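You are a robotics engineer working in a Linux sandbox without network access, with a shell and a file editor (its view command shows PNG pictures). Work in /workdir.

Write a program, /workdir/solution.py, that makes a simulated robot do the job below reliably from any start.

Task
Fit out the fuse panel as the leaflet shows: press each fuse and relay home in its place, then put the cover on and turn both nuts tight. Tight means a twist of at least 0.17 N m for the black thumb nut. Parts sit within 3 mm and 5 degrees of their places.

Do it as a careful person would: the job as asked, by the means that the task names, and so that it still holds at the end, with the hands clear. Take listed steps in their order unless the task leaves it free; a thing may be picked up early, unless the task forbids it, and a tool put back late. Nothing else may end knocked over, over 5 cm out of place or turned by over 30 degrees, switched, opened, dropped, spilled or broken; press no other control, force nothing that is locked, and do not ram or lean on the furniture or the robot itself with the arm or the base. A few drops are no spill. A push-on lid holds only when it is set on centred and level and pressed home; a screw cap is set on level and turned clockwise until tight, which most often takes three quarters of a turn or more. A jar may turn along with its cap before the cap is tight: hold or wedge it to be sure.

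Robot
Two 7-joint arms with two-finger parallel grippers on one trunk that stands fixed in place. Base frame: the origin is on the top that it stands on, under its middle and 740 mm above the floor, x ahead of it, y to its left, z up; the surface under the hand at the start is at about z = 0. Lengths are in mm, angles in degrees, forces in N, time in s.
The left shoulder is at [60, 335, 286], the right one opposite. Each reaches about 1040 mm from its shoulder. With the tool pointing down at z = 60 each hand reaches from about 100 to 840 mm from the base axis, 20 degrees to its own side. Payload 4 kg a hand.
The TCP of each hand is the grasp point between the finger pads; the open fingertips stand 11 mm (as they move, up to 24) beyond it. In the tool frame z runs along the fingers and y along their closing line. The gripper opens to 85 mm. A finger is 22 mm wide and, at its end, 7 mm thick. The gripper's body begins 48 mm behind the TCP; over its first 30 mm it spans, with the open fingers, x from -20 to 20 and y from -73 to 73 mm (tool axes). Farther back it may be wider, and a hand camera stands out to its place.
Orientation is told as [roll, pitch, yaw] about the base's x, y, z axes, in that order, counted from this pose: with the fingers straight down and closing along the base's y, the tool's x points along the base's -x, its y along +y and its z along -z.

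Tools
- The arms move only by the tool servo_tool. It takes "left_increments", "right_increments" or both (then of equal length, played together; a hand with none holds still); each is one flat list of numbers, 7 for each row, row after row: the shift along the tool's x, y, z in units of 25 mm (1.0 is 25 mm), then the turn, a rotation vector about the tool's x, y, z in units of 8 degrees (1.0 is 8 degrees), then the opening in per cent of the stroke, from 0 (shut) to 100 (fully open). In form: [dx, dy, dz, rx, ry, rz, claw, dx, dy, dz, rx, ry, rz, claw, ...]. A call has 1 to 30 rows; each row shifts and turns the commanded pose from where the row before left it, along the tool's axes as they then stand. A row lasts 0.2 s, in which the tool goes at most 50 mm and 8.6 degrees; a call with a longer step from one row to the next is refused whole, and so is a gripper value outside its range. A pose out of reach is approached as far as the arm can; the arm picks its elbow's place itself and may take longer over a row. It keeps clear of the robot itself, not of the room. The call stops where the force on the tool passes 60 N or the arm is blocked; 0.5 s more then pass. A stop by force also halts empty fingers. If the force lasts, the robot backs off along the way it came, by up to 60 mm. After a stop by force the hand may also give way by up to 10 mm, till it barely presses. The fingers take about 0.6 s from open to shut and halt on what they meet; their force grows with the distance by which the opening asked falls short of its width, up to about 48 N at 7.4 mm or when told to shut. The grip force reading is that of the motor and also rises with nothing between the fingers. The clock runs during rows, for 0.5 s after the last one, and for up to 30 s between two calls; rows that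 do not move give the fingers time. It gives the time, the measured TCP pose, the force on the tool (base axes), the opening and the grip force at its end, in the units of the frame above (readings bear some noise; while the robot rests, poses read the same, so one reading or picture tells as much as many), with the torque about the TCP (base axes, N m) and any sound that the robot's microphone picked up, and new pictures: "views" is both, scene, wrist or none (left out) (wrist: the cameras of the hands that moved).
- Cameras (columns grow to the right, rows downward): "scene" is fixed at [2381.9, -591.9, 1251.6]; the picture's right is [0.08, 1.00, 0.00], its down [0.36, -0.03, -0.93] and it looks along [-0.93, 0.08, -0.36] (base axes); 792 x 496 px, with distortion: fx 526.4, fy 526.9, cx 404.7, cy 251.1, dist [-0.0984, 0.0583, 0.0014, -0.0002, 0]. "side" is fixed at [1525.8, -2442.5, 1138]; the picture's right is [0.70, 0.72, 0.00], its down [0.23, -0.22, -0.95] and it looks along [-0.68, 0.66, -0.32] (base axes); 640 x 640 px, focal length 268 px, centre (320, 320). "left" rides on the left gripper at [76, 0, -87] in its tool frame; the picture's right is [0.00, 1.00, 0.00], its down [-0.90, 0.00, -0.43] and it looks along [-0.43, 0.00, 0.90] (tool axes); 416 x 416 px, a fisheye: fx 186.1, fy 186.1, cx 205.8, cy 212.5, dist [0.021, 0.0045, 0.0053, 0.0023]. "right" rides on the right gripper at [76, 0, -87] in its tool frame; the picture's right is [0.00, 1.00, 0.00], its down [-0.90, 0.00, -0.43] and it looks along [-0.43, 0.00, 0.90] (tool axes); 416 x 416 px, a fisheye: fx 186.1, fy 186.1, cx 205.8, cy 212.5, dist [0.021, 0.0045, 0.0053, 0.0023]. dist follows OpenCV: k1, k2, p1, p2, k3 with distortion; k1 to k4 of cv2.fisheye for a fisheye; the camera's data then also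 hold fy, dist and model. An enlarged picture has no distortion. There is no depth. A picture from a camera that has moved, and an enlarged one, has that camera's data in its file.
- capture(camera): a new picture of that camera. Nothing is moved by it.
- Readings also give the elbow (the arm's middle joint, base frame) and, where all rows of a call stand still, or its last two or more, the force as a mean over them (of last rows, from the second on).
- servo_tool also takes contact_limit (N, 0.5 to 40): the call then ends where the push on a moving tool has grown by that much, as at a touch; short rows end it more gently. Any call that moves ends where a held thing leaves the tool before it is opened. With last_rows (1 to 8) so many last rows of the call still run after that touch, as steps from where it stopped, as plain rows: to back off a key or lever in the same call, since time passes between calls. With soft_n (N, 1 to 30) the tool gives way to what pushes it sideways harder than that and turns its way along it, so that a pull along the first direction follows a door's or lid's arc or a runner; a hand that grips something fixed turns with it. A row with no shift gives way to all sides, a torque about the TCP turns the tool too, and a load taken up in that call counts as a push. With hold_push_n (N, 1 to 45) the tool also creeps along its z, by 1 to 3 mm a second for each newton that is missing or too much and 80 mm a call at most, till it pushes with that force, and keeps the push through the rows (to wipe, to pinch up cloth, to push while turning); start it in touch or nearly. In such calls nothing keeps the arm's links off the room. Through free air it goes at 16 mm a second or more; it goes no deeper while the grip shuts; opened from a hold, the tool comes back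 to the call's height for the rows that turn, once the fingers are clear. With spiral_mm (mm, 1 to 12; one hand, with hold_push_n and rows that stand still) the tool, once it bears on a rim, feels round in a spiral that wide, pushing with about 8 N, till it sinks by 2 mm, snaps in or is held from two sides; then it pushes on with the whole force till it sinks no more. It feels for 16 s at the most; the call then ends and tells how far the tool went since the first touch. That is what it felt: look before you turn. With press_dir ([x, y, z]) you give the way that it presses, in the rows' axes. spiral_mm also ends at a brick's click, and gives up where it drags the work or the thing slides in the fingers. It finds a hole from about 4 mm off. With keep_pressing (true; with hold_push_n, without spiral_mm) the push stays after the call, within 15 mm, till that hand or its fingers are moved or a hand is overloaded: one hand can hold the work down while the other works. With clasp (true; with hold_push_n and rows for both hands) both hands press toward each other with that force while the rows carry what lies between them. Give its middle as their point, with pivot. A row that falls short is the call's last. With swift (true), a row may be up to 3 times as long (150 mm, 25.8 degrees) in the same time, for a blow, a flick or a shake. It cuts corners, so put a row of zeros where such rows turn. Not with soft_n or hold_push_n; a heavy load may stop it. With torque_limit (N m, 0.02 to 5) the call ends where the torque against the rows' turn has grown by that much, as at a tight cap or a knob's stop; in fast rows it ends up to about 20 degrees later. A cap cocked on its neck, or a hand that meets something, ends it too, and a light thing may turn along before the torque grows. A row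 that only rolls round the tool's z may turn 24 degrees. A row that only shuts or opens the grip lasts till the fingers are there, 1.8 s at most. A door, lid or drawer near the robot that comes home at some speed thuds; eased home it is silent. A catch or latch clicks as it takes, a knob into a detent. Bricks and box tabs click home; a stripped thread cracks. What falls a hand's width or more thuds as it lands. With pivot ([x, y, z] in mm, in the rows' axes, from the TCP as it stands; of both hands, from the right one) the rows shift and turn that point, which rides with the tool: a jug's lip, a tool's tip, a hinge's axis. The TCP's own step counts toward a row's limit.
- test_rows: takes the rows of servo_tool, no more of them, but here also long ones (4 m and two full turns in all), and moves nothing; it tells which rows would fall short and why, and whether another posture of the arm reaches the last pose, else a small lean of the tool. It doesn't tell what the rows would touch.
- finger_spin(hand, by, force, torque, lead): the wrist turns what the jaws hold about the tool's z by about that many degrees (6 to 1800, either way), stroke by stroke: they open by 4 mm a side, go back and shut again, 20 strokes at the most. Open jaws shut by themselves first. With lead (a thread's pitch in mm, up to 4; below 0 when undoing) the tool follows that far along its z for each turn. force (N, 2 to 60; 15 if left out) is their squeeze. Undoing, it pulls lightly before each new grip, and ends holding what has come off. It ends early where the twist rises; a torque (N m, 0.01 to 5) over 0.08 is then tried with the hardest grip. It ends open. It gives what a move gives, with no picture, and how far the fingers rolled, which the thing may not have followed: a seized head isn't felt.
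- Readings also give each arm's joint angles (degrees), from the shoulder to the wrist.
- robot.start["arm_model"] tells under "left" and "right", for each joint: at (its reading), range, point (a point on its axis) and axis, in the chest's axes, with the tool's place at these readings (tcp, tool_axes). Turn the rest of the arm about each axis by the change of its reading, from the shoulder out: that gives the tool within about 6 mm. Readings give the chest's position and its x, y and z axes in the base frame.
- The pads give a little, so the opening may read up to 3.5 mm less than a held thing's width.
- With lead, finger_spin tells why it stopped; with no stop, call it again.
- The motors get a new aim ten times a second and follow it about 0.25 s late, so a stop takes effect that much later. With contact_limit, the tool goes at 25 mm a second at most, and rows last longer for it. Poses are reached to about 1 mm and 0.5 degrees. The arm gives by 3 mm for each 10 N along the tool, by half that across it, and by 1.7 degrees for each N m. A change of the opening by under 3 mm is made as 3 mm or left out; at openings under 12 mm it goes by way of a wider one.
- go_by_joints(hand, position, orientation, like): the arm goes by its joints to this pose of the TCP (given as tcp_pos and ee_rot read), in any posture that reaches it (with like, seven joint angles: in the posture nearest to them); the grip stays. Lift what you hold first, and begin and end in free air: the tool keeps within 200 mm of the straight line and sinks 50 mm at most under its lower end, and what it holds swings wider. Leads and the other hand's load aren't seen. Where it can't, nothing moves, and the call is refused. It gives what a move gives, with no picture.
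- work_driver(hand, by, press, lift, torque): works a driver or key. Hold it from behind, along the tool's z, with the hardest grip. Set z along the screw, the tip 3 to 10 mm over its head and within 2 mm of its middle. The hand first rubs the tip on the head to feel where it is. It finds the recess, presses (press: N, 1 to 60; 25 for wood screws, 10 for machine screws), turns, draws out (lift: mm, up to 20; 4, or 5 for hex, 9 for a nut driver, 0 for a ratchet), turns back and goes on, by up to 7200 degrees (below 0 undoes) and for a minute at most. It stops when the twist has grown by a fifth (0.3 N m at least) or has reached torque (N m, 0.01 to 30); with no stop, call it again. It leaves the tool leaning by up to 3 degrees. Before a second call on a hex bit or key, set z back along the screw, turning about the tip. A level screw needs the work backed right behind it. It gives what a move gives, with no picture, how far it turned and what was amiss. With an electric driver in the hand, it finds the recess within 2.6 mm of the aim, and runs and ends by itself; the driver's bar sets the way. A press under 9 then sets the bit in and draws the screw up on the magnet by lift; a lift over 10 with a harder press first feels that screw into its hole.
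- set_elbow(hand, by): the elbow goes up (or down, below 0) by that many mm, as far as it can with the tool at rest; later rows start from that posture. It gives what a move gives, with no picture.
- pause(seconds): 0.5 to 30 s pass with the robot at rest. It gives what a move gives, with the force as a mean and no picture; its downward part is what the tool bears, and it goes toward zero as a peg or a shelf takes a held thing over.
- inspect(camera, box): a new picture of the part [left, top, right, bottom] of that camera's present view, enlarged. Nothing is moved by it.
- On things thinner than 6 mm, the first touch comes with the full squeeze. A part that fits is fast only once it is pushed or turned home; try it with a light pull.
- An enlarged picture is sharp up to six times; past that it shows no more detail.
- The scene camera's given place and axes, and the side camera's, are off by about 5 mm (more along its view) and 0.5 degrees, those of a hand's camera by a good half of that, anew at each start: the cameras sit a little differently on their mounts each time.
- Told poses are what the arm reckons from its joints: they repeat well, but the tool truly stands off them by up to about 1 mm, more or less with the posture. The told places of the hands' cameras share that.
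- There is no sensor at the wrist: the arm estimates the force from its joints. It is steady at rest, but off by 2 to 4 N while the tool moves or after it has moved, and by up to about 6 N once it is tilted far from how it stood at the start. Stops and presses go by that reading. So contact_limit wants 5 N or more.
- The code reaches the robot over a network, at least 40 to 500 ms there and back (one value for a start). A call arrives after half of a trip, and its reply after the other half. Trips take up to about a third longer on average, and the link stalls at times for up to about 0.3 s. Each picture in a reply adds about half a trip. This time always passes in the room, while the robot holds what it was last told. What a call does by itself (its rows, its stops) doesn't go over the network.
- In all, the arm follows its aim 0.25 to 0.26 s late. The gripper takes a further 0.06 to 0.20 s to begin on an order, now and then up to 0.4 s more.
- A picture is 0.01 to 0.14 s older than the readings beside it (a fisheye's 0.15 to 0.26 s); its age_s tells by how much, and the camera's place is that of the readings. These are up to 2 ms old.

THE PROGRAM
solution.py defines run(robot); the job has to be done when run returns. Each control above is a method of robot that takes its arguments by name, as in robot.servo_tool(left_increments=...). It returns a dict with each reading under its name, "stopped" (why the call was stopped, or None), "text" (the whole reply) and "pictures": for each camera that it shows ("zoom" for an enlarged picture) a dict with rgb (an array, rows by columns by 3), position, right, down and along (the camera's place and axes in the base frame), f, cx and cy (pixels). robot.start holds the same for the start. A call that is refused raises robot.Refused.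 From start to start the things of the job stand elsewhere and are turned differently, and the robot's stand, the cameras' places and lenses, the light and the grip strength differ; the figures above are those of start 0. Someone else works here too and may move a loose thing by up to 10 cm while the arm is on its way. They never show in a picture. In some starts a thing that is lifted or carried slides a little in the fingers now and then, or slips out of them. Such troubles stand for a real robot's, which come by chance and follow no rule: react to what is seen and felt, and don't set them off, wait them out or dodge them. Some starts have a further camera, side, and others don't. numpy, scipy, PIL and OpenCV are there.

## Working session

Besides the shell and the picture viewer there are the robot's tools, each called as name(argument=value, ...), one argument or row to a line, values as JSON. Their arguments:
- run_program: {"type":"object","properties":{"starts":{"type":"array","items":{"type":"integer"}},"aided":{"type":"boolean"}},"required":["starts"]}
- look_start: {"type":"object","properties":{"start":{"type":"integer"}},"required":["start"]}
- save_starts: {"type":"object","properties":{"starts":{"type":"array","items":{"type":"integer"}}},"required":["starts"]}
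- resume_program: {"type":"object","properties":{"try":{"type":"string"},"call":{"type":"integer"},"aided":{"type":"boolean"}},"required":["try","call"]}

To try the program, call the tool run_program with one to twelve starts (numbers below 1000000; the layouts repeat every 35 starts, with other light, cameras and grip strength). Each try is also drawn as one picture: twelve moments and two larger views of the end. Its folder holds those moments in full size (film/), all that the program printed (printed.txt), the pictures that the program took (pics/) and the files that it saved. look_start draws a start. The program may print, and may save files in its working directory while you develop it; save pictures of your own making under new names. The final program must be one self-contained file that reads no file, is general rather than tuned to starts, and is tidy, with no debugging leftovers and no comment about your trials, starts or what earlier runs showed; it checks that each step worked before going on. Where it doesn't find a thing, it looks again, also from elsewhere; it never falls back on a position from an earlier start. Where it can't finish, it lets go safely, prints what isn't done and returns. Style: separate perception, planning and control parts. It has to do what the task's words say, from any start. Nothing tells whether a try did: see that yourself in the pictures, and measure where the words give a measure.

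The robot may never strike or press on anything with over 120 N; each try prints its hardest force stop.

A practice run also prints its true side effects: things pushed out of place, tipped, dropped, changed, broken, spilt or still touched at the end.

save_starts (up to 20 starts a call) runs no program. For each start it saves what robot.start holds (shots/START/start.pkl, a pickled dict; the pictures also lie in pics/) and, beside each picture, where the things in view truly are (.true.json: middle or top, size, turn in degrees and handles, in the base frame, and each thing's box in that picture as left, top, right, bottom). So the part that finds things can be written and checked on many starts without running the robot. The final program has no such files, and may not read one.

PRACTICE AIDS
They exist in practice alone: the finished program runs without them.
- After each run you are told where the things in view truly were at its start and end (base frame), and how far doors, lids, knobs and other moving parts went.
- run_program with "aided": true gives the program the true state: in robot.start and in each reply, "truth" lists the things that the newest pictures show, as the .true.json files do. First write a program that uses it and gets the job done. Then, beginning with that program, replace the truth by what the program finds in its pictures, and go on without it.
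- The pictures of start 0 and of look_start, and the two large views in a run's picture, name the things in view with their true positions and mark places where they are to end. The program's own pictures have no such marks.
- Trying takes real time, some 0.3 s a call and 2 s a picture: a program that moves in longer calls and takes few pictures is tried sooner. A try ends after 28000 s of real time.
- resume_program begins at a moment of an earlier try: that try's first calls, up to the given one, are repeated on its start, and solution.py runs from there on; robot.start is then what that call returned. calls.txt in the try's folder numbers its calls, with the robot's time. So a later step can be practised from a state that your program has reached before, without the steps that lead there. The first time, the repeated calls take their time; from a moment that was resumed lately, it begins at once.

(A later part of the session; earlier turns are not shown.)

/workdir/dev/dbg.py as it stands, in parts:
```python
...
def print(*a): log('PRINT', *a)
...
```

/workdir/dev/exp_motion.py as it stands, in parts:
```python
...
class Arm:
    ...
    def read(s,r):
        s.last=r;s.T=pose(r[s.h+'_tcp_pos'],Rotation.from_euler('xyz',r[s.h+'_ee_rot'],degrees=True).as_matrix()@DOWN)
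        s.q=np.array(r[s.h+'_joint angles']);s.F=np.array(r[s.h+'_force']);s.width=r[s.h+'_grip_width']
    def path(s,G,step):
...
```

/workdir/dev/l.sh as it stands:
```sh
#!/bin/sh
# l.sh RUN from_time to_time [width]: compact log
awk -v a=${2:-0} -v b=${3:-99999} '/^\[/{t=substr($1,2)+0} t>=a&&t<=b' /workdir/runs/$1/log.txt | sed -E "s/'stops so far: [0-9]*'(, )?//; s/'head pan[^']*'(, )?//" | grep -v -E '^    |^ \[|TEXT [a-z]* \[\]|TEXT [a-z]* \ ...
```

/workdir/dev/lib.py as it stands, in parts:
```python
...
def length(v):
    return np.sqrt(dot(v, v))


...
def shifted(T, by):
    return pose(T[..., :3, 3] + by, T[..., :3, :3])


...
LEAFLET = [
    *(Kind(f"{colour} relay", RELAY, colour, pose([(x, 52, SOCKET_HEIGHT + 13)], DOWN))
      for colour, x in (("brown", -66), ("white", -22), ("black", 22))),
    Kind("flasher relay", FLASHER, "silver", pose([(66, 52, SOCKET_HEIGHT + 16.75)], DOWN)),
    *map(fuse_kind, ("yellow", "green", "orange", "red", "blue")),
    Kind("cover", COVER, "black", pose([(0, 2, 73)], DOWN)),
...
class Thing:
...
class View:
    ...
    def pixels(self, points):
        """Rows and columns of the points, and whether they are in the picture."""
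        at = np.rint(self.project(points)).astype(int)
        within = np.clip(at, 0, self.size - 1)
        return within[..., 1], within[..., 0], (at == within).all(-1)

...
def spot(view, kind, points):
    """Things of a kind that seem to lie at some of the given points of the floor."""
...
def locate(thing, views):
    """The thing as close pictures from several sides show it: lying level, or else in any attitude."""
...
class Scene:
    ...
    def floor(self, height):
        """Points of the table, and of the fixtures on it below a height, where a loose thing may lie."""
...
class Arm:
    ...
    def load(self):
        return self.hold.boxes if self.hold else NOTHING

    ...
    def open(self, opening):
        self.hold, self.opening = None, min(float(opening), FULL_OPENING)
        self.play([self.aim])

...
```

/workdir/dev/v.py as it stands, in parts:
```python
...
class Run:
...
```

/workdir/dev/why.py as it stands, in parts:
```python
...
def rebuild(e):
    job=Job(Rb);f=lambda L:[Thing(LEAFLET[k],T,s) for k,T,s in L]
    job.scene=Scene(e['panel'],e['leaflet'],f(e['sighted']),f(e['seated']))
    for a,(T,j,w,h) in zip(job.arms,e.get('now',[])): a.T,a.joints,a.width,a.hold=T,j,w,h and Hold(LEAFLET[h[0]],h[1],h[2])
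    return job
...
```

```bash
cd /workdir; for s in 18 20 31; do t=$(grep 'fell short' runs/031_start$s/log.txt | head -1 | sed -E 's/\[([0-9]+)s.*/\1/'); dev/l.sh 031_start$s $((t-9)) $((t)) 220 | grep -v -E 'RECOVER|LOOK_ROUND|settle' | tail -7; done; cat dev/src/c_see.py
```

```text
[2538s c1379] refine v 304 [0.54 0.03 0 0 -0.01 0.04] 0.36
[2542s c1381] feel [23.2 -9.7 -25.2] 8 -> False L [936.9 24.7 74.8] F [1.2 0.8 -0.1] w 30.5
[2543s c1382] shut hold[-3.2 0 19.1]z[-0.71 0 0.71]w16 8.8 29.0 -> None L [937.1 25.1 75.3] F [-0.1 2.2 1.6] w 16.0
[2545s c1383] feel [0 0 30.] 25 5 -> False L [936.3 24.1 104.4] F [1.8 0.3 -4.1] w 16.0
[2547s c1385] PRINT Setback: the left arm fell short by 10 mm and 0 degrees.
[2547s c1385] SET_DOWN L
[2141s c1143] refine v 271 [-0.67 0.02 -0.01 0 0.01 0.05] 0.27
[2145s c1145] feel [12.9 -8.3 -9.6] 8 -> False L [962.6 -22.6 68.3] F [-1.7 -4. 1.8] w 74.5
[2147s c1146] shut hold[-2.8 0 13. ]z[-0.85 0 0.53]w60 33.0 73.0 -> None L [963.2 -23.1 70.4] F [-0.8 -2.8 4.3] w 59.9
[2149s c1147] feel [0 0 30.] 25 5 -> False L [959.1 -20.8 81.7] F [-0.6 -1.7 -0.8] w 59.9
[2150s c1148] TEXT left ['stopped in row 1 (left hand): the arm was blocked; the commanded pose is now the measured one']
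[2150s c1148] PRINT Setback: the left arm fell short by 38 mm and 2 degrees.
[2150s c1148] SET_DOWN L
[2308s c1234] feel [23.9 7.6 -25.1] 8 -> False L [887. 37. 75.] F [1.8 1.9 1. ] w 30.4
[2309s c1235] shut hold[3.5 0 20 ]z[0.7 0 0.71]w16 8.8 29.0 -> None L [887.2 36.5 75.5] F [1.1 1.5 2.6] w 16.1
[2311s c1236] feel [0 0 30.] 25 5 -> False L [887. 36.6 104.2] F [0.3 1.1 -3.6] w 16.1
[2313s c1238] PRINT Setback: the left arm fell short by 7 mm and 0 degrees.
[2313s c1238] SET_DOWN L
# ======================================================================================
# Perception: pictures, and poses fitted to their edges and colours
# ======================================================================================

# Ranges of hue, saturation and brightness, after the table's grey has been scaled to (1, 1, 1).
COLOURS = {
    "red": ((-15, 8), (0.65, 1), (0.4, 9)),
    "orange": ((17, 40), (0.75, 1), (0.6, 9)),
    "brown": ((12, 24), (0.45, 0.68), (0.35, 1.4)),
    "brass": ((38, 44), (0.55, 1), (0.25, 9)),
    "yellow": ((46, 64), (0.65, 1), (0.6, 9)),
    "green": ((115, 160), (0.55, 1), (0.3, 9)),
    "blue": ((205, 235), (0.6, 1), (0.4, 9)),
    "white": ((-60, 300), (0, 0.12), (1.1, 9)),
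    "black": ((-60, 300), (0, 0.2), (0, 0.6)),
    "silver": ((-60, 300), (0, 0.2), (0.5, 9)),
}
EDGE_BINS = 12
FREE = 1e3


class View:
    """One undistorted picture and the pose of the camera that took it."""

    def __init__(self, picture, T, grey):
        self.image = picture["rgb"].astype(np.float32) / np.float32(grey)
        self.T, self.f = T, picture["f"]
        self.centre = np.array([picture["cx"], picture["cy"]])
        self.size = np.array(self.image.shape[1::-1])
        self.colour_maps = {}

    def project(self, points):
        q = (points - self.T[:3, 3]) @ self.T[:3, :3]
        return q[..., :2] / np.maximum(q[..., 2:], 1) * self.f + self.centre

    def pixels(self, points):
        """Rows and columns of the points, and whether they are in the picture."""
        at = np.rint(self.project(points)).astype(int)
        within = np.clip(at, 0, self.size - 1)
        return within[..., 1], within[..., 0], (at == within).all(-1)

    def rays(self, at):
        xy = (at - self.centre) / self.f
        return xy @ self.T[:3, :2].T + self.T[:3, 2]

    def colour(self, name):
        """How well each pixel matches a named colour, from 0 to 1."""
        if name.startswith("not "):
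            return 1 - self.colour(name[4:])
        if name not in self.colour_maps:
            hsv = cv2.cvtColor(cv2.blur(self.image, (3, 3)), cv2.COLOR_RGB2HSV)
            hsv[..., 0] = (hsv[..., 0] + 60) % 360 - 60
            low, high = np.float32(COLOURS[name]).T
            excess = np.maximum(low - hsv, hsv - high) / np.float32([4, 0.28, 0.25])
            self.colour_maps[name] = np.clip(1 - excess, 0, 1).prod(-1)
        return self.colour_maps[name]

    def share(self, colour, points, size):
        """How much of a patch of the given size round each point has the colour."""
        if not len(points):
            return np.zeros(0)
        pixels = int(size * self.f / length(points.mean(0) - self.T[:3, 3])) + 1
        v, u, inside = self.pixels(points)
        return inside * cv2.blur(self.colour(colour), (pixels, pixels))[v, u]

    @cached_property
    def edges(self):
        """Pixels and normal directions of the sharp edges; soft shadows are left out."""
        def gradient(blur):
            level = np.log(cv2.GaussianBlur(self.image, (0, 0), blur) + 0.3)
            return cv2.Sobel(level, -1, 1, 0, scale=500) + 1j * cv2.Sobel(level, -1, 0, 1, scale=500)

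        fine = gradient(1.0)
        fine = np.take_along_axis(fine, np.abs(fine).argmax(-1)[..., None], -1)[..., 0]
        strength = np.abs(fine)
        floor = np.clip(4 * np.percentile(strength, 30), 28, 50)
        found = cv2.Canny(fine.real.astype(np.int16), fine.imag.astype(np.int16), floor, 2 * floor, L2gradient=True)
        sharp = strength > 1.3 * np.abs(gradient(3.0)).max(-1)
        leading = strength > 0.35 * ndimage.maximum_filter(strength, 1 + 2 * int(np.clip(self.f / 200, 1, 6)))
        rows, columns = np.nonzero((found > 0) & sharp & leading)
        return np.c_[columns, rows], np.angle(fine[rows, columns], deg=True)

    @cached_property
    def nearest_edges(self):
        """For each direction and pixel, the nearest edge pixel that runs about that way."""
        at, normals = self.edges
        nearest = np.full((EDGE_BINS, *self.image.shape[:2], 2), -999, np.int16)
        for i in range(EDGE_BINS):
            chosen = at[np.abs((normals - i * 180 / EDGE_BINS + 90) % 180 - 90) < 19]
            if len(chosen):
                blank = np.ones(self.image.shape[:2], np.uint8)
                blank[chosen[:, 1], chosen[:, 0]] = 0
                _, labels = cv2.distanceTransformWithLabels(blank, cv2.DIST_L2, 5, labelType=cv2.DIST_LABEL_PIXEL)
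                nearest[i] = chosen[labels - 1]
        return nearest

    def match(self, shape, poses):
        """Pair the shape's edge points with edges of the picture.

        Returns the points, the normals of the planes in which the camera sees the edges, the
        offsets from the points to the rays of their partners, and which points are in the picture.
        """
        rows = shape.seen_from(self.T[:3, 3], poses)[0]
        points = place(poses, rows[..., :3])
        sight = points - self.T[:3, 3]
        normals = unit(np.cross(sight, rows[..., 3:] @ np.swapaxes(poses[:, :3, :3], 1, 2)))
        direction = np.arctan2(normals @ self.T[:3, 1], normals @ self.T[:3, 0])
        v, u, inside = self.pixels(points)
        rays = unit(self.rays(self.nearest_edges[np.rint(direction / np.pi * EDGE_BINS).astype(int) % EDGE_BINS, v, u]))
        return points, normals, rays * length(sight)[..., None] - sight, inside


def align(shape, start, views, slack, reaches, axes=np.eye(3), moved=0.0):
    """Draw poses onto the pictures' edges, from up to each reach in turn.

    slack tells how far they are likely to be off: along the three axes, then about them.
    Returns the poses, and how unlikely each has become.
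    """
    frame = np.kron(np.eye(2), axes)
    stiffness = frame @ np.diag(1 / np.square(slack)) @ frame.T
    moved = np.broadcast_to(moved, (len(start), 6)) @ frame.T
    poses = nudged(start, moved)
    for reach in reaches:
        H, g = np.tile(stiffness + 0.02 * np.eye(6), (len(start), 1, 1)), -moved @ stiffness
        for view in views:
            points, normals, offsets, inside = view.match(shape, poses)
            J = np.concatenate([normals, np.radians(np.cross(points - poses[:, None, :3, 3], normals))], -1)
            weights = inside * 60 / shape.samples / reach / (1 + dot(offsets, offsets) / reach**2) ** 2
            weighted = np.swapaxes(J * weights[..., None], 1, 2)
            H += weighted @ J
            g += dot(weighted, dot(offsets, normals)[:, None])
        step = np.linalg.solve(H, g[..., None])[..., 0]
        poses, moved = nudged(poses, step), moved + step
    return poses, dot(moved @ stiffness, moved)


def edge_score(shape, poses, views, tolerance):
    """The share of the shape's edges that the pictures show, for each pose."""
    hits, seen = np.zeros((2, len(poses)))
    for view in views:
        _, _, offsets, inside = view.match(shape, poses)
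        hits += np.sum(inside * np.exp(-dot(offsets, offsets) / tolerance**2), 1)
        seen += inside.sum(1)
    return hits / np.maximum(seen, shape.samples)


def colour_score(shape, colour, poses, views):
    """How well the shape's faces have their colours in the pictures, for each pose."""
    names = [name or colour for name in shape.colours]
    hits, seen = np.zeros((2, len(names), len(poses)))
    for view in views:
        rows = shape.seen_from(view.T[:3, 3], poses)[1]
        v, u, inside = view.pixels(place(poses, rows[..., :3]))
        for i, name in enumerate(names):
            if name != "any":
                mine = inside & (rows[..., 3] == i)
                hits[i] += np.sum(mine * view.colour(name)[v, u], 1)
                seen[i] += mine.sum(1)
    return np.sqrt(np.prod((hits + 0.5) / (seen + 0.5), 0))


def ranked(shape, colour, poses, views, tolerance, keep):
    """The best of the poses and their scores, from 0 to 1; best first."""
    scores = np.concatenate([edge_score(shape, some, views, tolerance) * colour_score(shape, colour, some, views)
                             for some in np.array_split(poses, len(poses) // 500 + 1)])
    sunk = -(poses[:, 2, :3] @ shape.corners.T + poses[:, 2, 3:]).min(1)
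    scores *= np.clip(1.3 - sunk / (3 + 5 * tolerance), 0, 1)
    order = np.argsort(-scores)[:keep]
    return poses[order], scores[order]


def best_fit(shape, colour, guesses, views, slack, twins=spins(1), reach=4.0, tolerance=0.6):
    """The pose that explains the pictures best, worked out from rough guesses, and its score."""
    poses, _ = ranked(shape, colour, guesses, views, reach, 24000 // shape.samples)
    poses, _ = align(shape, poses, views, slack, np.geomspace(reach, tolerance, 8))
    random = np.random.default_rng(0)
    for _ in range(2):
        poses, _ = ranked(shape, colour, poses, views, tolerance, 4)
        steps = random.normal(size=(12, len(poses), 6)) * np.minimum(np.divide(slack, 3), [1, 1, 1, 3, 3, 3])
        poses = np.vstack([*nudged(poses, steps), *(poses[:, None] @ twins)])
        poses, _ = align(shape, poses, views, slack, np.geomspace(3, 0.7, 7) * tolerance)
    poses, scores = ranked(shape, colour, poses, views, tolerance, 1)
    return poses[0], scores[0]


def refine(shape, colour, T, views, slack, axes=np.eye(3), twins=spins(1)):
    """A pose that is known to about the slack, corrected from the pictures, and its score."""
    count = 120 + 12 * len(twins)
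    trials = np.random.default_rng(0).normal(size=(count, 6)) * slack * np.linspace(0, 1.5, count)[:, None]
    poses, oddness = align(shape, np.resize(T @ twins, (count, 4, 4)), views, slack, np.geomspace(2, 0.3, 9), axes, trials)
    scores = edge_score(shape, poses, views, 0.5) * colour_score(shape, colour, poses, views)
    best = np.argmax(scores - 0.004 * oddness)
    return poses[best], scores[best]


LEVEL = [FREE, FREE, 3, 0.3, 0.3, FREE]
LOOSE = [FREE] * 6


def find_panel(view, about):
    """The panel's pose in a wide picture, and its score."""
    guesses = grid(np.arange(-100, 101, 4), np.arange(-60, 61, 4), [-8, 0, 8])
    guesses = pose(about + guesses * (X + Y), turn(Z, guesses[:, 2]))
    return best_fit(PANEL, None, guesses, [view], [FREE, FREE, 8, 0.5, 0.5, FREE], reach=3, tolerance=1.2)


def calibrate(views, panel):
    """From pictures of the panel: the camera's true pose in its told frame, the panel's pose, and the misfit."""
    sightings = []
    for view in views:
        guesses = shifted(panel, grid(np.arange(-15, 16, 2.5), np.arange(-15, 16, 2.5), [0]))
        seen, quality = best_fit(PANEL, None, guesses, [view], [FREE, FREE, 10, 1, 1, 3], reach=2.5)
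        points, normals, offsets, inside = (found[0] for found in view.match(PANEL, seen[None]))
        good = inside & (length(offsets) < 0.7) & (quality > 0.4)
        rays = unit(points + offsets - view.T[:3, 3])
        planes = unit(normals - rays * dot(normals, rays)[:, None]) @ view.T[:3, :3]
        sightings.append((view.T, place(inverse(seen), points[good]), planes[good]))

    def unpack(values):
        return nudged(np.eye(4), values[:6]), pose((*values[6:8], 0), turn(Z, values[8]))

    def misfit(values):
        mount, T = unpack(values)
        errors = [dot(planes, place(inverse(told @ mount) @ T, points)) for told, points, planes in sightings]
        return np.concatenate([*errors, values[:6] / [4, 4, 4, 0.5, 0.5, 0.5]])

    solved = least_squares(misfit, np.r_[np.zeros(6), panel[:2, 3], heading(panel[:3, 0])])
    return (*unpack(solved.x), solved.fun.std() if len(solved.fun) > 800 else np.inf)


def floor_under(points, fixtures):
    """The height of the fixture, if any, that stands on each point of the table."""
    within = (np.abs(place(inverse(fixtures), points + Z)) < 1).all(-1)
    return np.max(within * (fixtures[:, 2, 3] + fixtures[:, 2, 2])[:, None], axis=0)


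def resting_poses(form, points, headings):
    return shifted((spins(headings)[:, None] @ form.rests).reshape(-1, 4, 4), points[:, None]).reshape(-1, 4, 4)


def spot(view, kind, points):
    """Things of a kind that seem to lie at some of the given points of the floor."""
    form = kind.form
    points = points[view.share(kind.colour, points + 1.3 * form.rests[0, :3, 3], 20) > (0.12 if form is NUT else 0.25)]
    poses = resting_poses(form, points, 5 if form is NUT else 18)
    if form.shape.pins:
        pins, standing = place(poses, form.boxes[-1, :3, 3]), np.abs(poses[:, 2, 2]) > 0.9
        poses = poses[np.where(standing, view.share("brass", pins, 24) > 0.01, view.share("brass", pins, 10) > 0.08)]
    if not len(poses):
        return []
    poses, _ = ranked(form.shape, kind.colour, poses, [view], 4, 400)
    poses, _ = align(form.shape, poses, [view], [FREE, FREE, 1.5, 6, 6, FREE], np.geomspace(4, 1, 7))
    poses, scores = ranked(form.shape, kind.colour, poses, [view], 1, 400)
    return distinct([Thing(kind, T, score) for T, score in zip(poses, scores) if score > 0.1])


def spot_cover(view, kind, points):
    """The cover, if it seems to stand at one of the given points of the table."""
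    points = points[view.share(kind.colour, points + COVER.rests[0, :3, 3], 10) > 0.3]
    if not len(points):
        return []
    guesses = resting_poses(COVER, points[::len(points) // 150 + 1], 61)[::2]
    return [Thing(kind, *best_fit(COVER.shape, kind.colour, guesses, [view], LEVEL, reach=10, tolerance=1.5))]


def distinct(things):
    """Of things that lie on each other, only the best scoring; best first."""
    kept = []
    for thing in sorted(things, key=lambda thing: -thing.score):
        if all(length((thing.T - other.T)[:2, 3]) > 20 for other in kept):
            kept.append(thing)
    return kept


def locate(thing, views):
    """The thing as close pictures from several sides show it: lying level, or else in any attitude."""
    form, colour = thing.kind.form, thing.kind.colour
    foot = np.r_[thing.T[:2, 3], max(place(thing.T, form.shape.corners)[:, 2].min(), 0)]
    around = foot + grid([-8, 0, 8], [-8, 0, 8], [0])
    if form is COVER:
        return Thing(thing.kind, *best_fit(form.shape, colour, resting_poses(form, around, 90), views, LEVEL, reach=8,
                                           tolerance=1.6))
    level, level_score = best_fit(form.shape, colour, resting_poses(form, around, 18), views, LEVEL)
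    cloud = foot + grid(np.arange(-21, 22, 3), np.arange(-21, 22, 3), np.arange(3, 34, 3))
    likely = np.min([view.share(colour, cloud, 20) for view in views], 0) - length(cloud - thing.T[:3, 3]) / 150
    tumbled = pose(np.resize(cloud[np.argsort(-likely)[:30]], (3000, 3)), Rotation.random(3000, 0).as_matrix())
    leans = np.random.default_rng(0).normal(size=(500, 2, 6)) * [3, 3, 4, 20, 20, 20]
    guesses = np.vstack([*nudged(np.array([level, thing.T]), leans), tumbled])
    loose, loose_score = best_fit(form.shape, colour, guesses, views, LOOSE, form.twins)
    if level_score > loose_score - 0.04:
        return Thing(thing.kind, level, level_score)
    return Thing(thing.kind, loose, loose_score)


def find_leaflet(views, panel):
    """The frame at the near end of the leaflet's foot, which is the first long line left of the panel."""
    rays = [(view.T[:3, 3], view.rays(view.edges[0])) for view in views]
    points = np.vstack([eye - sight * eye[2] / sight[:, 2:] for eye, sight in rays])
    points = points[(points[:, 1] > panel[1, 3] + 125) & (length(points - (500, 200, 0)) < 400)]
    lines = []
    for R in turn(Z, np.arange(-30, 30, 0.5)):
        along, across = np.floor((points @ R)[:, :2] / (4, 3)).T
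        row, cell = np.divmod(np.unique(1000 * across + along + 100), 1000)
        ends = np.flatnonzero(np.abs(np.diff(cell, append=1e9)) + 9 * np.diff(row, append=1e9) > 3)
        for first, last in zip(np.r_[0, ends + 1], ends):
            if last - first > 50:
                lines.append((last - first, pose(R @ (4 * (cell[first] - 100), 3 * row[first], 0), R)))
    middles = np.array([place(T, 2 * count * X)[1] for count, T in lines])
    nearest = [line for line, middle in zip(lines, middles) if middle < middles.min() + 25]
    return max(nearest, key=lambda line: line[0], default=(0, None))[1]
```

```bash
cd /workdir; for s in 17 25 1 10; do echo == $s; awk '/==== FIT/{if(n&&b) printf "%s", b; b="";n=0} /SURVEY/{if(f)n++} /==== FIT/{f=1} /locate|SURVEY|FIT|PRINT|thud|LOOK_R/{b=b $0 "\n"}' runs/031_start$s/log.txt | sed -E 's/ real.*//; s/ +/ /g; s/\[ /[/g; s/up\[[^]]*\]//' | cut -c1-110 | head -42; done
```

```text
== 17
[374s c202] ==== FIT black relay [502.1 11.7 37. ]
[398s c214] locate v 75 0.57 [95. 94.] <black relay [94.6 93.3 13.3]  s=0.62>
[426s c226] PRINT Setback: the black relay slipped from the right hand.
[430s c228] LOOK_ROUND [305.3 -65.7 108.4]
[437s c235] SURVEY
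[540s c303] locate v 127 0.19 [62. -51.] <black relay [61.8 -45.8 22.6]  s=0.15>
[563s c314] locate v 130 0.19 [240. -26.] <black relay [222.6 -3.5 23.9]  s=0.26>
[563s c314] SURVEY
[674s c384] locate v 177 0.10 [153. 183.] <black relay [157.6 169.6 27.4]  s=0.10>
[674s c384] SURVEY
[758s c442] PRINT Setback: no black relay is to be seen.
[758s c442] LOOK_ROUND [732.7 -327.3 213.2]
[791s c457] locate v 228 0.15 [74. -78.] <black relay [80.2 -63.9 23.6]  s=0.20>
[791s c457] SURVEY
[881s c526] locate v 275 0.22 [61. -52.] <black relay [58.4 -45.9 22.7]  s=0.14>
[895s c535] locate v 278 0.15 [270. -31.] <black relay [276.1 -9.4 23.5]  s=0.62>
== 25
[431s c205] ==== FIT black relay [501.2 12.1 37. ]
[445s c215] locate v 75 0.17 [55. -46.] <black relay [53.3 -39. 25.3]  s=0.15>
[460s c224] locate v 78 0.11 [321. -63.] <black relay [333.5 -72.6 26.1]  s=0.19>
[460s c224] SURVEY
[560s c285] SURVEY
[649s c345] SURVEY
[736s c405] PRINT Setback: no black relay is to be seen.
[736s c405] LOOK_ROUND [732. -326.6 212.8]
[774s c422] locate v 217 0.59 [525. 54.] <black relay [524.3 54.2 15.9]  s=0.60>
== 1
[536s c256] ==== FIT flasher relay [596.3 -38.3 40.8]
[559s c268] locate v 83 0.16 [254. -44.] <flasher relay [250.4 -52.2 27.6]  s=0.10>
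[577s c277] locate v 86 0.14 [116. 41.] <flasher relay [118.5 14. 32.6]  s=0.08>
[594s c287] locate v 89 0.13 [107. 85.] <flasher relay [72.6 64.9 30.9]  s=0.12>
[594s c287] SURVEY
[720s c356] locate v 136 0.50 [265. -203.] <flasher relay [265.3 -203.3 14.8]  s=0.69>
[1325s c650] ==== FIT yellow fuse [544.1 -136.2 34.8]
[1339s c660] locate v 187 0.65 [568. -91.] <yellow fuse [569.2 -89.5 35.1]  s=0.54>
[1339s c660] LOOK_ROUND [567.8 -90.7 47.1]
[1344s c666] SURVEY
[1450s c736] locate v 238 0.73 [459. -97.] <yellow fuse [459.6 -90.6 34.8]  s=0.51>
[1450s c736] LOOK_ROUND [459. -97.4 47.6]
[1471s c751] locate v 245 0.79 [460. -91.] <yellow fuse [459.7 -90.6 35.1]  s=0.64>
[1471s c751] LOOK_ROUND [459.6 -91.4 47.7]
[1508s c766] locate v 252 0.69 [228. -298.] <yellow fuse [227.5 -298.5 3.9]  s=0.59>
== 10
[446s c269] ==== FIT flasher relay [596.7 -38.5 40.8]
[470s c279] locate v 90 0.20 [81. -4.] <flasher relay [75.2 -0.8 28.6]  s=0.15>
[499s c289] locate v 93 0.16 [134. -13.] <flasher relay [160.1 -18.9 27. ]  s=0.15>
[540s c301] locate v 96 0.16 [241. -270.] <flasher relay [241.7 -259.9 28.3]  s=0.07>
[540s c301] SURVEY
[651s c372] locate v 143 0.50 [198. 113.] <flasher relay [197.5 113. 15.4]  s=0.67>
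```

```bash
cd /workdir; cat dev/v.py; ls dev tmp runs | tr '\n' ' ' | cut -c1-3000; ls shots/0 shots/0/pics; python - <<'E'
import json,glob
f=glob.glob('/workdir/shots/0/pics/*scene*.true.json')[0]
print(open(f).read()[:700])
E
```

```text
"""Run viewer: R=Run('015_start0'); R.view(n); R.events; R.show([n,...]) draws views with their fitted overlays"""
import sys,os,glob,pickle,cv2,numpy as np
sys.path.insert(0,'/workdir/dev')
import lib
from lib import *
from u import draw, edgeim
def many(f):
    o=[]
    if not os.path.exists(f): return o
    with open(f,'rb') as h:
        while True:
            try: o.append(pickle.load(h))
            except (EOFError, pickle.UnpicklingError): return o
SHAPES=[k.form.shape for k in LEAFLET]+[k.form.socket for k in LEAFLET] + [PANEL]
def mont(ims,cols,out='/workdir/tmp/a.png'):
    h=max(i.shape[0] for i in ims);w=max(i.shape[1] for i in ims);rows=-(-len(ims)//cols)
    o=np.zeros((rows*h,min(cols,len(ims))*w,3),np.uint8)
    for k,i in enumerate(ims): o[k//cols*h:k//cols*h+i.shape[0],k%cols*w:k%cols*w+i.shape[1]]=i
    if os.path.exists(out): os.remove(out)
    cv2.imwrite(out,o)
class Run:
    def __init__(s,d):
        s.d=glob.glob(f'/workdir/runs/*{d}')[-1] if not d.startswith('/') else d
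        s.views=many(s.d+'/views.pkl');s.events=many(s.d+'/events.pkl')
        s.files=sorted(glob.glob(s.d+'/pics/*_zoom.png'),key=lambda f:int(os.path.basename(f).split('_')[0]))
        s.files=s.files[len(s.files)-len(s.views):]
    def view(s,n):
        v=s.views[n];r=View(dict(rgb=cv2.imread(s.files[n])[:,:,::-1],f=v['f'],cx=v['centre'][0],cy=v['centre'][1]),v['T'],v['grey']);r.n=n;return r
    def pic(s,n,scale=.7,overlay=True):
        ev=[e for e in s.events if n in e.get('views',[])] if overlay else []
        return draw(s.view(n),[(SHAPES[e['shape']],e['S']) for e in ev],scale,f"{n} "+' '.join(f"{e['s']:.2f}" for e in ev))
    def show(s,ns,scale=.7,cols=4,overlay=True): mont([s.pic(n,scale,overlay) for n in ns],cols)
if __name__=='__main__':
    a=sys.argv;ns=[]
    for x in a[2].split(','):
        p=x.split('-');ns+=range(int(p[0]),int(p[-1])+1)
    Run(a[1]).show(ns,float(a[3]) if len(a)>3 else .7,int(a[4]) if len(a)>4 else 4,len(a)<6)
dev: ba.py base.py build.sh dbg.py ed.py exp_motion.py hard.py l.sh lib.py m.py mos.py pf.py py res.py s.py sheet.py short.py src u.py v.py why.py  runs: 003_start0 004_start0 004_start1 004_start2 005_start1 005_start10 005_start7 006_start0 006_start11 006_start12 006_start13 006_start14 006_start2 006_start3 006_start4 006_start5 006_start6 006_start8 006_start9 007_start15 007_start16 007_start17 007_start18 007_start19 007_start20 007_start21 007_start22 007_start23 007_start24 008_start25 008_start26 008_start27 008_start28 008_start29 008_start30 008_start31 008_start32 008_start33 008_start34 009_start0 010_start0 012_start28 012_start35 013_start35 014_start35 015_start0 015_start2 015_start5 016_start0 017_start0 017_start6 018_start0 019_start0 020_start0 021_start0 021_start14 021_start2 021_start6 022_start0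 023_start0 024_start1 024_start10 024_start18 024_start25 024_start31 024_start4 025_start4 026_start1 026_start16 026_start19 026_start28 026_start3 026_start33 026_start5 026_start8 027_start33 028_start33 029_start33 030_start1 030_start11 030_start12 030_start13 030_start15 030_start16 030_start28 030_start3 030_start33 030_start7 030_start8 030_start9 031_start1 031_start10 031_start17 031_start18 031_start20 031_start21 031_start23 031_start25 031_start29 031_start31 031_start32 031_start4  tmp: a.png b.png c.png cal9.npy col.py cover.png e.py ex.py exp.py exp1.py exp2.py exp3.py found.pkl leaf0.png leaf1.png leaf2.png mos0.png mos1.png mos2.png none nut.png o.py panels.pkl sheet0.png sheet1.png sheet2.png sheet3.png sheet4.png state.py t1.py t10.py t11.py t12.py t13.py t14.py t15.py t16.py t17.py t2.py t20.py t3.py t4.py t5.py t6.py t7.py t8.py t9.py x.py 
shots/0:
pics
start.pkl

shots/0/pics:
000_left.json
000_left.png
000_left.true.json
000_right.json
000_right.png
000_right.true.json
000_scene.json
000_scene.png
000_scene.true.json
000_side.json
000_side.png
000_side.true.json
{"time_s": 0.0, "things": [{"name": "panel cover", "centre": [872.0, -7.0, 34.0], "size": [252.0, 156.0, 68.0], "yaw": -2.0, "tilt": 0, "foot_top_z": [0.0, 68.0], "box": [502, 393, 559, 445]}, {"name": "yellow blade fuse", "centre": [171.0, 46.0, 4.0], "size": [9.0, 29.0, 34.0], "yaw": 63.0, "tilt": 90, "foot_top_z": [0.0, 9.0], "box": [492, 323, 499, 327]}, {"name": "yellow blade fuse", "centre": [131.0, -98.0, 4.0], "size": [9.0, 29.0, 34.0], "yaw": 5.0, "tilt": 90, "foot_top_z": [0.0, 9.0], "box": [461, 320, 468, 325]}, {"name": "yellow blade fuse", "centre": [379.0, 81.0, 4.0], "size": [9.0, 29.0, 34.0], "yaw": -53.0, "tilt": 90, "foot_top_z": [0.0, 9.0], "box": [509, 345, 519, 351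]}, {"
```

```bash
cd /workdir; cat > tmp/t21.py <<'E'
from why import *
import json,re,time
from multiprocessing import Pool
def truth(n):
    out={}
    for f in glob.glob(f'/workdir/shots/{n%35}/pics/*.true.json'):
        for t in json.load(open(f))['things']: out[(t['name'],*t['centre'])]=t
    return list(out.values())
KEY={'brown relay':'brown','white relay':'white','black relay':'black relay','flasher relay':'flasher','thumb nut':'nut'}
def one(d):
    R=Run(d);n=int(d.split('start')[1]);S=[e for e in R.events if e['tag']=='state']
    if not S: return d
    job=rebuild(S[0]);floor=job.scene.floor(10)
    ids=[v['n'] for v in R.views if v['radius']==100][:42];found=[]
    for i in ids:
        view=R.view(i);pts=floor[view.pixels(floor)[2]]
        for k in LEAFLET:
            if k.name in KEY:
                for t in spot(view,k,pts): t.n=i;found.append(t)
    s=d+' '
    for name,key in KEY.items():
        tr=[t for t in truth(n) if key in t['name'] and 'place' not in t['name'] and 'socket' not in t['name']]
        mine=[t for t in found if t.kind.name==name]
        near=lambda t,q:length(t.T[:2,3]-q['centre'][:2])<20
        false=max([t.score for t in mine if not any(near(t,q) for q in tr)],default=0)
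        for q in tr:
            b=max([t.score for t in mine if near(t,q)],default=0);rival=max([t.score for t in found if near(t,q) and t.kind.name!=name],default=0)
            if b<max(false,rival)+0.08 or b<.22:
                v=min(ids,key=lambda i:length(R.views[i]['target'][:2]-q['centre'][:2]))
                s+=f"| {name} {q['centre'][:2]} {b:.2f} false {false:.2f} rival {rival:.2f} v{v} "
    return s
if __name__=='__main__':
    with Pool(2) as p:
        for s in p.imap(one,[os.path.basename(d) for a in sys.argv[1:] for d in sorted(glob.glob('/workdir/runs/'+a))]):
            if '|' in s: print(s,flush=True)
E
python - <<'E'
import json
print({t['name'] for t in json.load(open('/workdir/shots/0/pics/000_scene.true.json'))['things']})
E
time dev/py tmp/t21.py '031*' '030*'
```

```text
{'orange blade fuse', 'brown relay', 'green blade fuse', 'white relay', 'black relay', 'red blade fuse', 'panel cover', 'blue blade fuse', 'yellow blade fuse'}
031_start10 | black relay [416.0, -125.0] 0.49 false 0.52 rival 0.39 v43 
031_start17 | white relay [384.0, 141.0] 0.53 false 0.47 rival 0.35 v22 | black relay [93.0, 98.0] 0.57 false 0.52 rival 0.49 v16 
031_start18 | black relay [497.0, 58.0] 0.55 false 0.35 rival 0.49 v24 
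031_start20 | white relay [294.0, -212.0] 0.44 false 0.34 rival 0.41 v41 
031_start21 | white relay [524.0, -241.0] 0.50 false 0.43 rival 0.37 v47 
031_start25 | white relay [432.0, 118.0] 0.51 false 0.36 rival 0.45 v22 | black relay [531.0, 54.0] 0.50 false 0.37 rival 0.50 v24 
030_start11 | black relay [461.0, 13.0] 0.54 false 0.41 rival 0.50 v24 
030_start16 | black relay [270.0, -186.0] 0.50 false 0.40 rival 0.43 v41 
030_start9 | white relay [407.0, -235.0] 0.51 false 0.46 rival 0.37 v44 | black relay [570.0, 50.0] 0.51 false 0.32 rival 0.45 v24 
real	2m51.619s
user	5m28.790s
sys	0m3.388s
```

```bash
cd /workdir; cat > tmp/t22.py <<'E'
from why import *
from multiprocessing import Pool
K={k.name:k for k in LEAFLET}
PAIRS={'white relay':['flasher relay'],'flasher relay':['white relay','black relay'],'black relay':['thumb nut','flasher relay'],'thumb nut':['black relay'],'brown relay':['orange fuse','red fuse']}
def one(d):
    R=Run(d);done=set();s=d+' '
    for e in R.events:
        if e['tag']=='locate' and e['s']>.5 and (name:=LEAFLET[e['shape']].name) in PAIRS and name not in done:
            done.add(name);views=[R.view(n) for n in e['views']]
            s+=f"| {name[:5]} {e['s']:.2f}:"
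            for o in PAIRS[name]:
                T=shifted(K[o].form.rests[0],e['S'][:3,3]*(X+Y))
                s+=f" {o[:2]} {locate(Thing(K[o],T),views).score:.2f}"
    return s
if __name__=='__main__':
    with Pool(2) as p:
        for s in p.imap(one,[os.path.basename(d) for a in sys.argv[1:] for d in sorted(glob.glob('/workdir/runs/'+a))]): print(s,flush=True)
E
time dev/py tmp/t22.py '031*' '030*'
```

```text
031_start1 | brown 0.52: or 0.20 re 0.02| white 0.51: fl 0.26| black 0.64: th 0.31 fl 0.20| flash 0.69: wh 0.30 bl 0.18| thumb 0.79: bl 0.12
031_start10 | brown 0.60: or 0.25 re 0.02| white 0.50: fl 0.26| black 0.60: th 0.34 fl 0.17| flash 0.67: wh 0.21 bl 0.15
031_start17 | brown 0.56: or 0.22 re 0.02| black 0.62: th 0.37 fl 0.29| flash 0.67: wh 0.30 bl 0.13| thumb 0.78: bl 0.18
031_start18 | brown 0.60: or 0.17 re 0.02| white 0.59: fl 0.30| black 0.64: th 0.36 fl 0.24| flash 0.61: wh 0.14 bl 0.26| thumb 0.77: bl 0.12
031_start20 | brown 0.61: or 0.21 re 0.02| white 0.57: fl 0.23| black 0.67: th 0.41 fl 0.17| flash 0.60: wh 0.29 bl 0.29| thumb 0.76: bl 0.12
031_start21 | brown 0.59: or 0.19 re 0.02| white 0.50: fl 0.25| black 0.72: th 0.40 fl 0.32| flash 0.55: wh 0.22 bl 0.23| thumb 0.77: bl 0.10
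031_start23 | brown 0.67: or 0.20 re 0.02| white 0.64: fl 0.25| black 0.67: th 0.33 fl 0.21| flash 0.66: wh 0.19 bl 0.19| thumb 0.81: bl 0.12
031_start25 | brown 0.63: or 0.20 re 0.02| black 0.60: th 0.37 fl 0.21| flash 0.72: wh 0.23 bl 0.23
031_start29 | brown 0.59: or 0.19 re 0.02| white 0.58: fl 0.22| black 0.69: th 0.35 fl 0.26| flash 0.73: wh 0.23 bl 0.17| thumb 0.78: bl 0.11
031_start31 | brown 0.62: or 0.18 re 0.02| white 0.64: fl 0.24| black 0.58: th 0.34 fl 0.20| flash 0.60: wh 0.25 bl 0.14| thumb 0.78: bl 0.15
031_start32 | brown 0.54: or 0.20 re 0.02| black 0.51: th 0.26 fl 0.20| flash 0.76: wh 0.21 bl 0.22| thumb 0.77: bl 0.12
031_start4 | brown 0.52: or 0.21 re 0.02| white 0.53: fl 0.20| black 0.57: th 0.27 fl 0.24| flash 0.62: wh 0.34 bl 0.17| thumb 0.79: bl 0.14
030_start1 | white 0.51: fl 0.32| black 0.60: th 0.38 fl 0.24| flash 0.66: wh 0.32 bl 0.16
030_start11 | brown 0.54: or 0.17 re 0.02| white 0.57: fl 0.29| black 0.64: th 0.31 fl 0.22| flash 0.63: wh 0.28 bl 0.20| thumb 0.76: bl 0.12
030_start12 | brown 0.53: or 0.19 re 0.02| black 0.70: th 0.30 fl 0.21| flash 0.70: wh 0.27 bl 0.18| thumb 0.75: bl 0.14
030_start13 | brown 0.63: or 0.15 re 0.02| white 0.62: fl 0.26| black 0.66: th 0.33 fl 0.24| flash 0.69: wh 0.21 bl 0.18| thumb 0.78: bl 0.11
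030_start15 | brown 0.64: or 0.19 re 0.02| white 0.67: fl 0.23| black 0.58: th 0.33 fl 0.23| flash 0.65: wh 0.23 bl 0.14| thumb 0.72: bl 0.11
030_start16 | brown 0.51: or 0.18 re 0.02| white 0.54: fl 0.26| black 0.61: th 0.37 fl 0.22| flash 0.69: wh 0.25 bl 0.23| thumb 0.77: bl 0.12
030_start28 | brown 0.61: or 0.15 re 0.02| white 0.57: fl 0.27| black 0.65: th 0.37 fl 0.30| flash 0.70: wh 0.27 bl 0.10
030_start3 | brown 0.67: or 0.24 re 0.01| black 0.66: th 0.30 fl 0.20| flash 0.70: wh 0.19 bl 0.22| thumb 0.77: bl 0.10
030_start33 | brown 0.57: or 0.19 re 0.02| white 0.59: fl 0.30| black 0.64: th 0.31 fl 0.18| flash 0.71: wh 0.25 bl 0.12| thumb 0.75: bl 0.13
030_start7 | black 0.51: th 0.35 fl 0.23| flash 0.64: wh 0.11 bl 0.24| thumb 0.81: bl 0.12
030_start8 | brown 0.52: or 0.13 re 0.02| white 0.62: fl 0.30| black 0.64: th 0.30 fl 0.26| flash 0.70: wh 0.19 bl 0.19
030_start9 | brown 0.67: or 0.25 re 0.02| black 0.60: th 0.37 fl 0.23| flash 0.68: wh 0.23 bl 0.14| thumb 0.67: bl 0.22
real	1m22.370s
user	2m39.436s
sys	0m0.508s
```

```bash
cd /workdir; for k in 'white relay' 'brown relay' 'cover'; do echo $k; grep -h -E "PICK <$k" runs/0{26,30,31}*/log.txt | sed -E 's/.*s=([0-9.]+)>.*/\1/' | sort | tr '\n' ' '; echo; done; echo lowfuse;  grep -h -E "PICK <[a-z]* fuse" runs/0{26,30,31}*/log.txt | sed -E 's/.*<([a-z]*) .*s=([0-9.]+)>.*/\2\1/' | sort | head -20 | tr '\n' ' '; echo; grep -E "locate v.* s=0\.(3[0-9])" runs/0{30,31}*/log.txt | sed -E 's/runs\///; s/\/log.txt//; s/ +/ /g' | cut -c1-130
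```

```text
white relay
0.45 0.47 0.47 0.49 0.49 0.49 0.50 0.50 0.50 0.50 0.51 0.51 0.51 0.51 0.53 0.54 0.56 0.57 0.57 0.57 0.58 0.59 0.59 0.59 0.62 0.62 0.62 0.63 0.63 0.63 0.64 0.64 0.66 0.67 0.67 
brown relay
0.46 0.47 0.49 0.50 0.51 0.52 0.52 0.52 0.53 0.53 0.54 0.54 0.54 0.55 0.56 0.56 0.57 0.57 0.59 0.59 0.60 0.60 0.60 0.61 0.61 0.62 0.63 0.63 0.64 0.66 0.66 0.67 0.67 0.67 
cover
0.54 0.59 0.60 0.61 0.63 0.63 0.64 0.64 0.64 0.65 0.65 0.66 0.66 0.66 0.66 0.66 0.66 0.67 0.67 0.67 0.68 0.68 0.68 0.68 0.68 0.68 0.68 0.68 0.69 0.69 0.69 0.69 0.69 0.69 0.69 0.70 0.70 0.70 0.71 0.72 0.72 0.72 0.72 0.72 0.72 0.72 0.73 0.73 0.74 0.74 0.74 0.75 0.75 0.76 0.78 0.78 0.79 0.79 
lowfuse
0.41yellow 0.42orange 0.44yellow 0.46orange 0.46orange 0.47orange 0.47orange 0.47yellow 0.47yellow 0.48orange 0.48orange 0.48orange 0.49orange 0.50orange 0.50orange 0.50orange 0.50orange 0.50orange 0.51orange 0.51orange 
030_start11:[1588s c809] locate v 174 0.24 [493. -39.] <orange fuse [511.9 -34.3 23.5] up[-0.01 0.31 -0.95] s=0.30>
030_start12:[623s c320] locate v 91 0.71 [512. 51.] <yellow fuse [511.4 51.1 4.6] up[-0. 1. 0.] s=0.38>
030_start12:[753s c384] locate v 106 0.76 [511. 52.] <yellow fuse [511.2 50.7 4.6] up[-0. 1. 0.] s=0.37>
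030_start12:[906s c460] locate v 121 0.69 [511. 52.] <yellow fuse [511.4 50.9 5.2] up[ 0. 1. -0.] s=0.38>
030_start13:[1792s c981] locate v 199 0.26 [881. -41.] <cover [886.2 -39.8 59.6] up[ 0.01 -0. -1. ] s=0.35>
030_start9:[803s c435] locate v 107 0.71 [ 174. -300.] <yellow fuse [ 174.6 -299. 5.9] up[ 0. 1. -0.01] s=0.39>
031_start18:[1891s c1026] locate v 238 1.00 [480. 100.] <orange fuse [480.2 100.4 5.3] up[0.01 1. 0. ] s=0.38>
031_start18:[3654s c1808] locate v 367 0.46 [424. -33.] <thumb nut [433. -41. 13.1] up[-0.17 -0.96 -0.23] s=0.35>
031_start18:[3668s c1823] locate v 374 0.52 [420. -82.] <thumb nut [425. -71.3 28.4] up[-0.01 0.99 -0.17] s=0.38>
031_start18:[3844s c1946] locate v 438 0.55 [580. -30.] <thumb nut [578.6 -32.5 48.8] up[-0.75 0.49 0.44] s=0.31>
031_start18:[3861s c1961] locate v 445 0.52 [559. -53.] <thumb nut [578.8 -30.7 44.5] up[0.69 0.61 0.4 ] s=0.35>
031_start18:[3878s c1977] locate v 452 0.53 [605. -49.] <thumb nut [591.6 -43.9 32.4] up[0.07 0.98 0.21] s=0.32>
031_start18:[3957s c2051] locate v 501 0.51 [ 574. -111.] <thumb nut [ 579. -110.5 22. ] up[-0.09 0.95 0.29] s=0.30>
031_start18:[3976s c2066] locate v 508 0.53 [ 578. -108.] <thumb nut [ 580.6 -111.1 21.7] up[ 0.2 0.98 -0.07] s=0.32>
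031_start18:[4036s c2085] locate v 515 0.51 [ 8. 301.] <thumb nut [ 24.8 289.2 29.2] up[-0.67 0.72 0.19] s=0.36>
031_start18:[4165s c2161] locate v 564 0.53 [ 19. 305.] <thumb nut [ 18.2 306. 12. ] up[-0.88 -0.47 0. ] s=0.30>
031_start31:[710s c369] locate v 95 1.00 [440. 100.] <yellow fuse [423.1 96.2 22.8] up[0.08 0.38 0.92] s=0.31>
031_start32:[202s c114] locate v 59 0.65 [217. 125.] <brown relay [216.6 125.4 13.3] up[-1. 0. 0.01] s=0.38>
```

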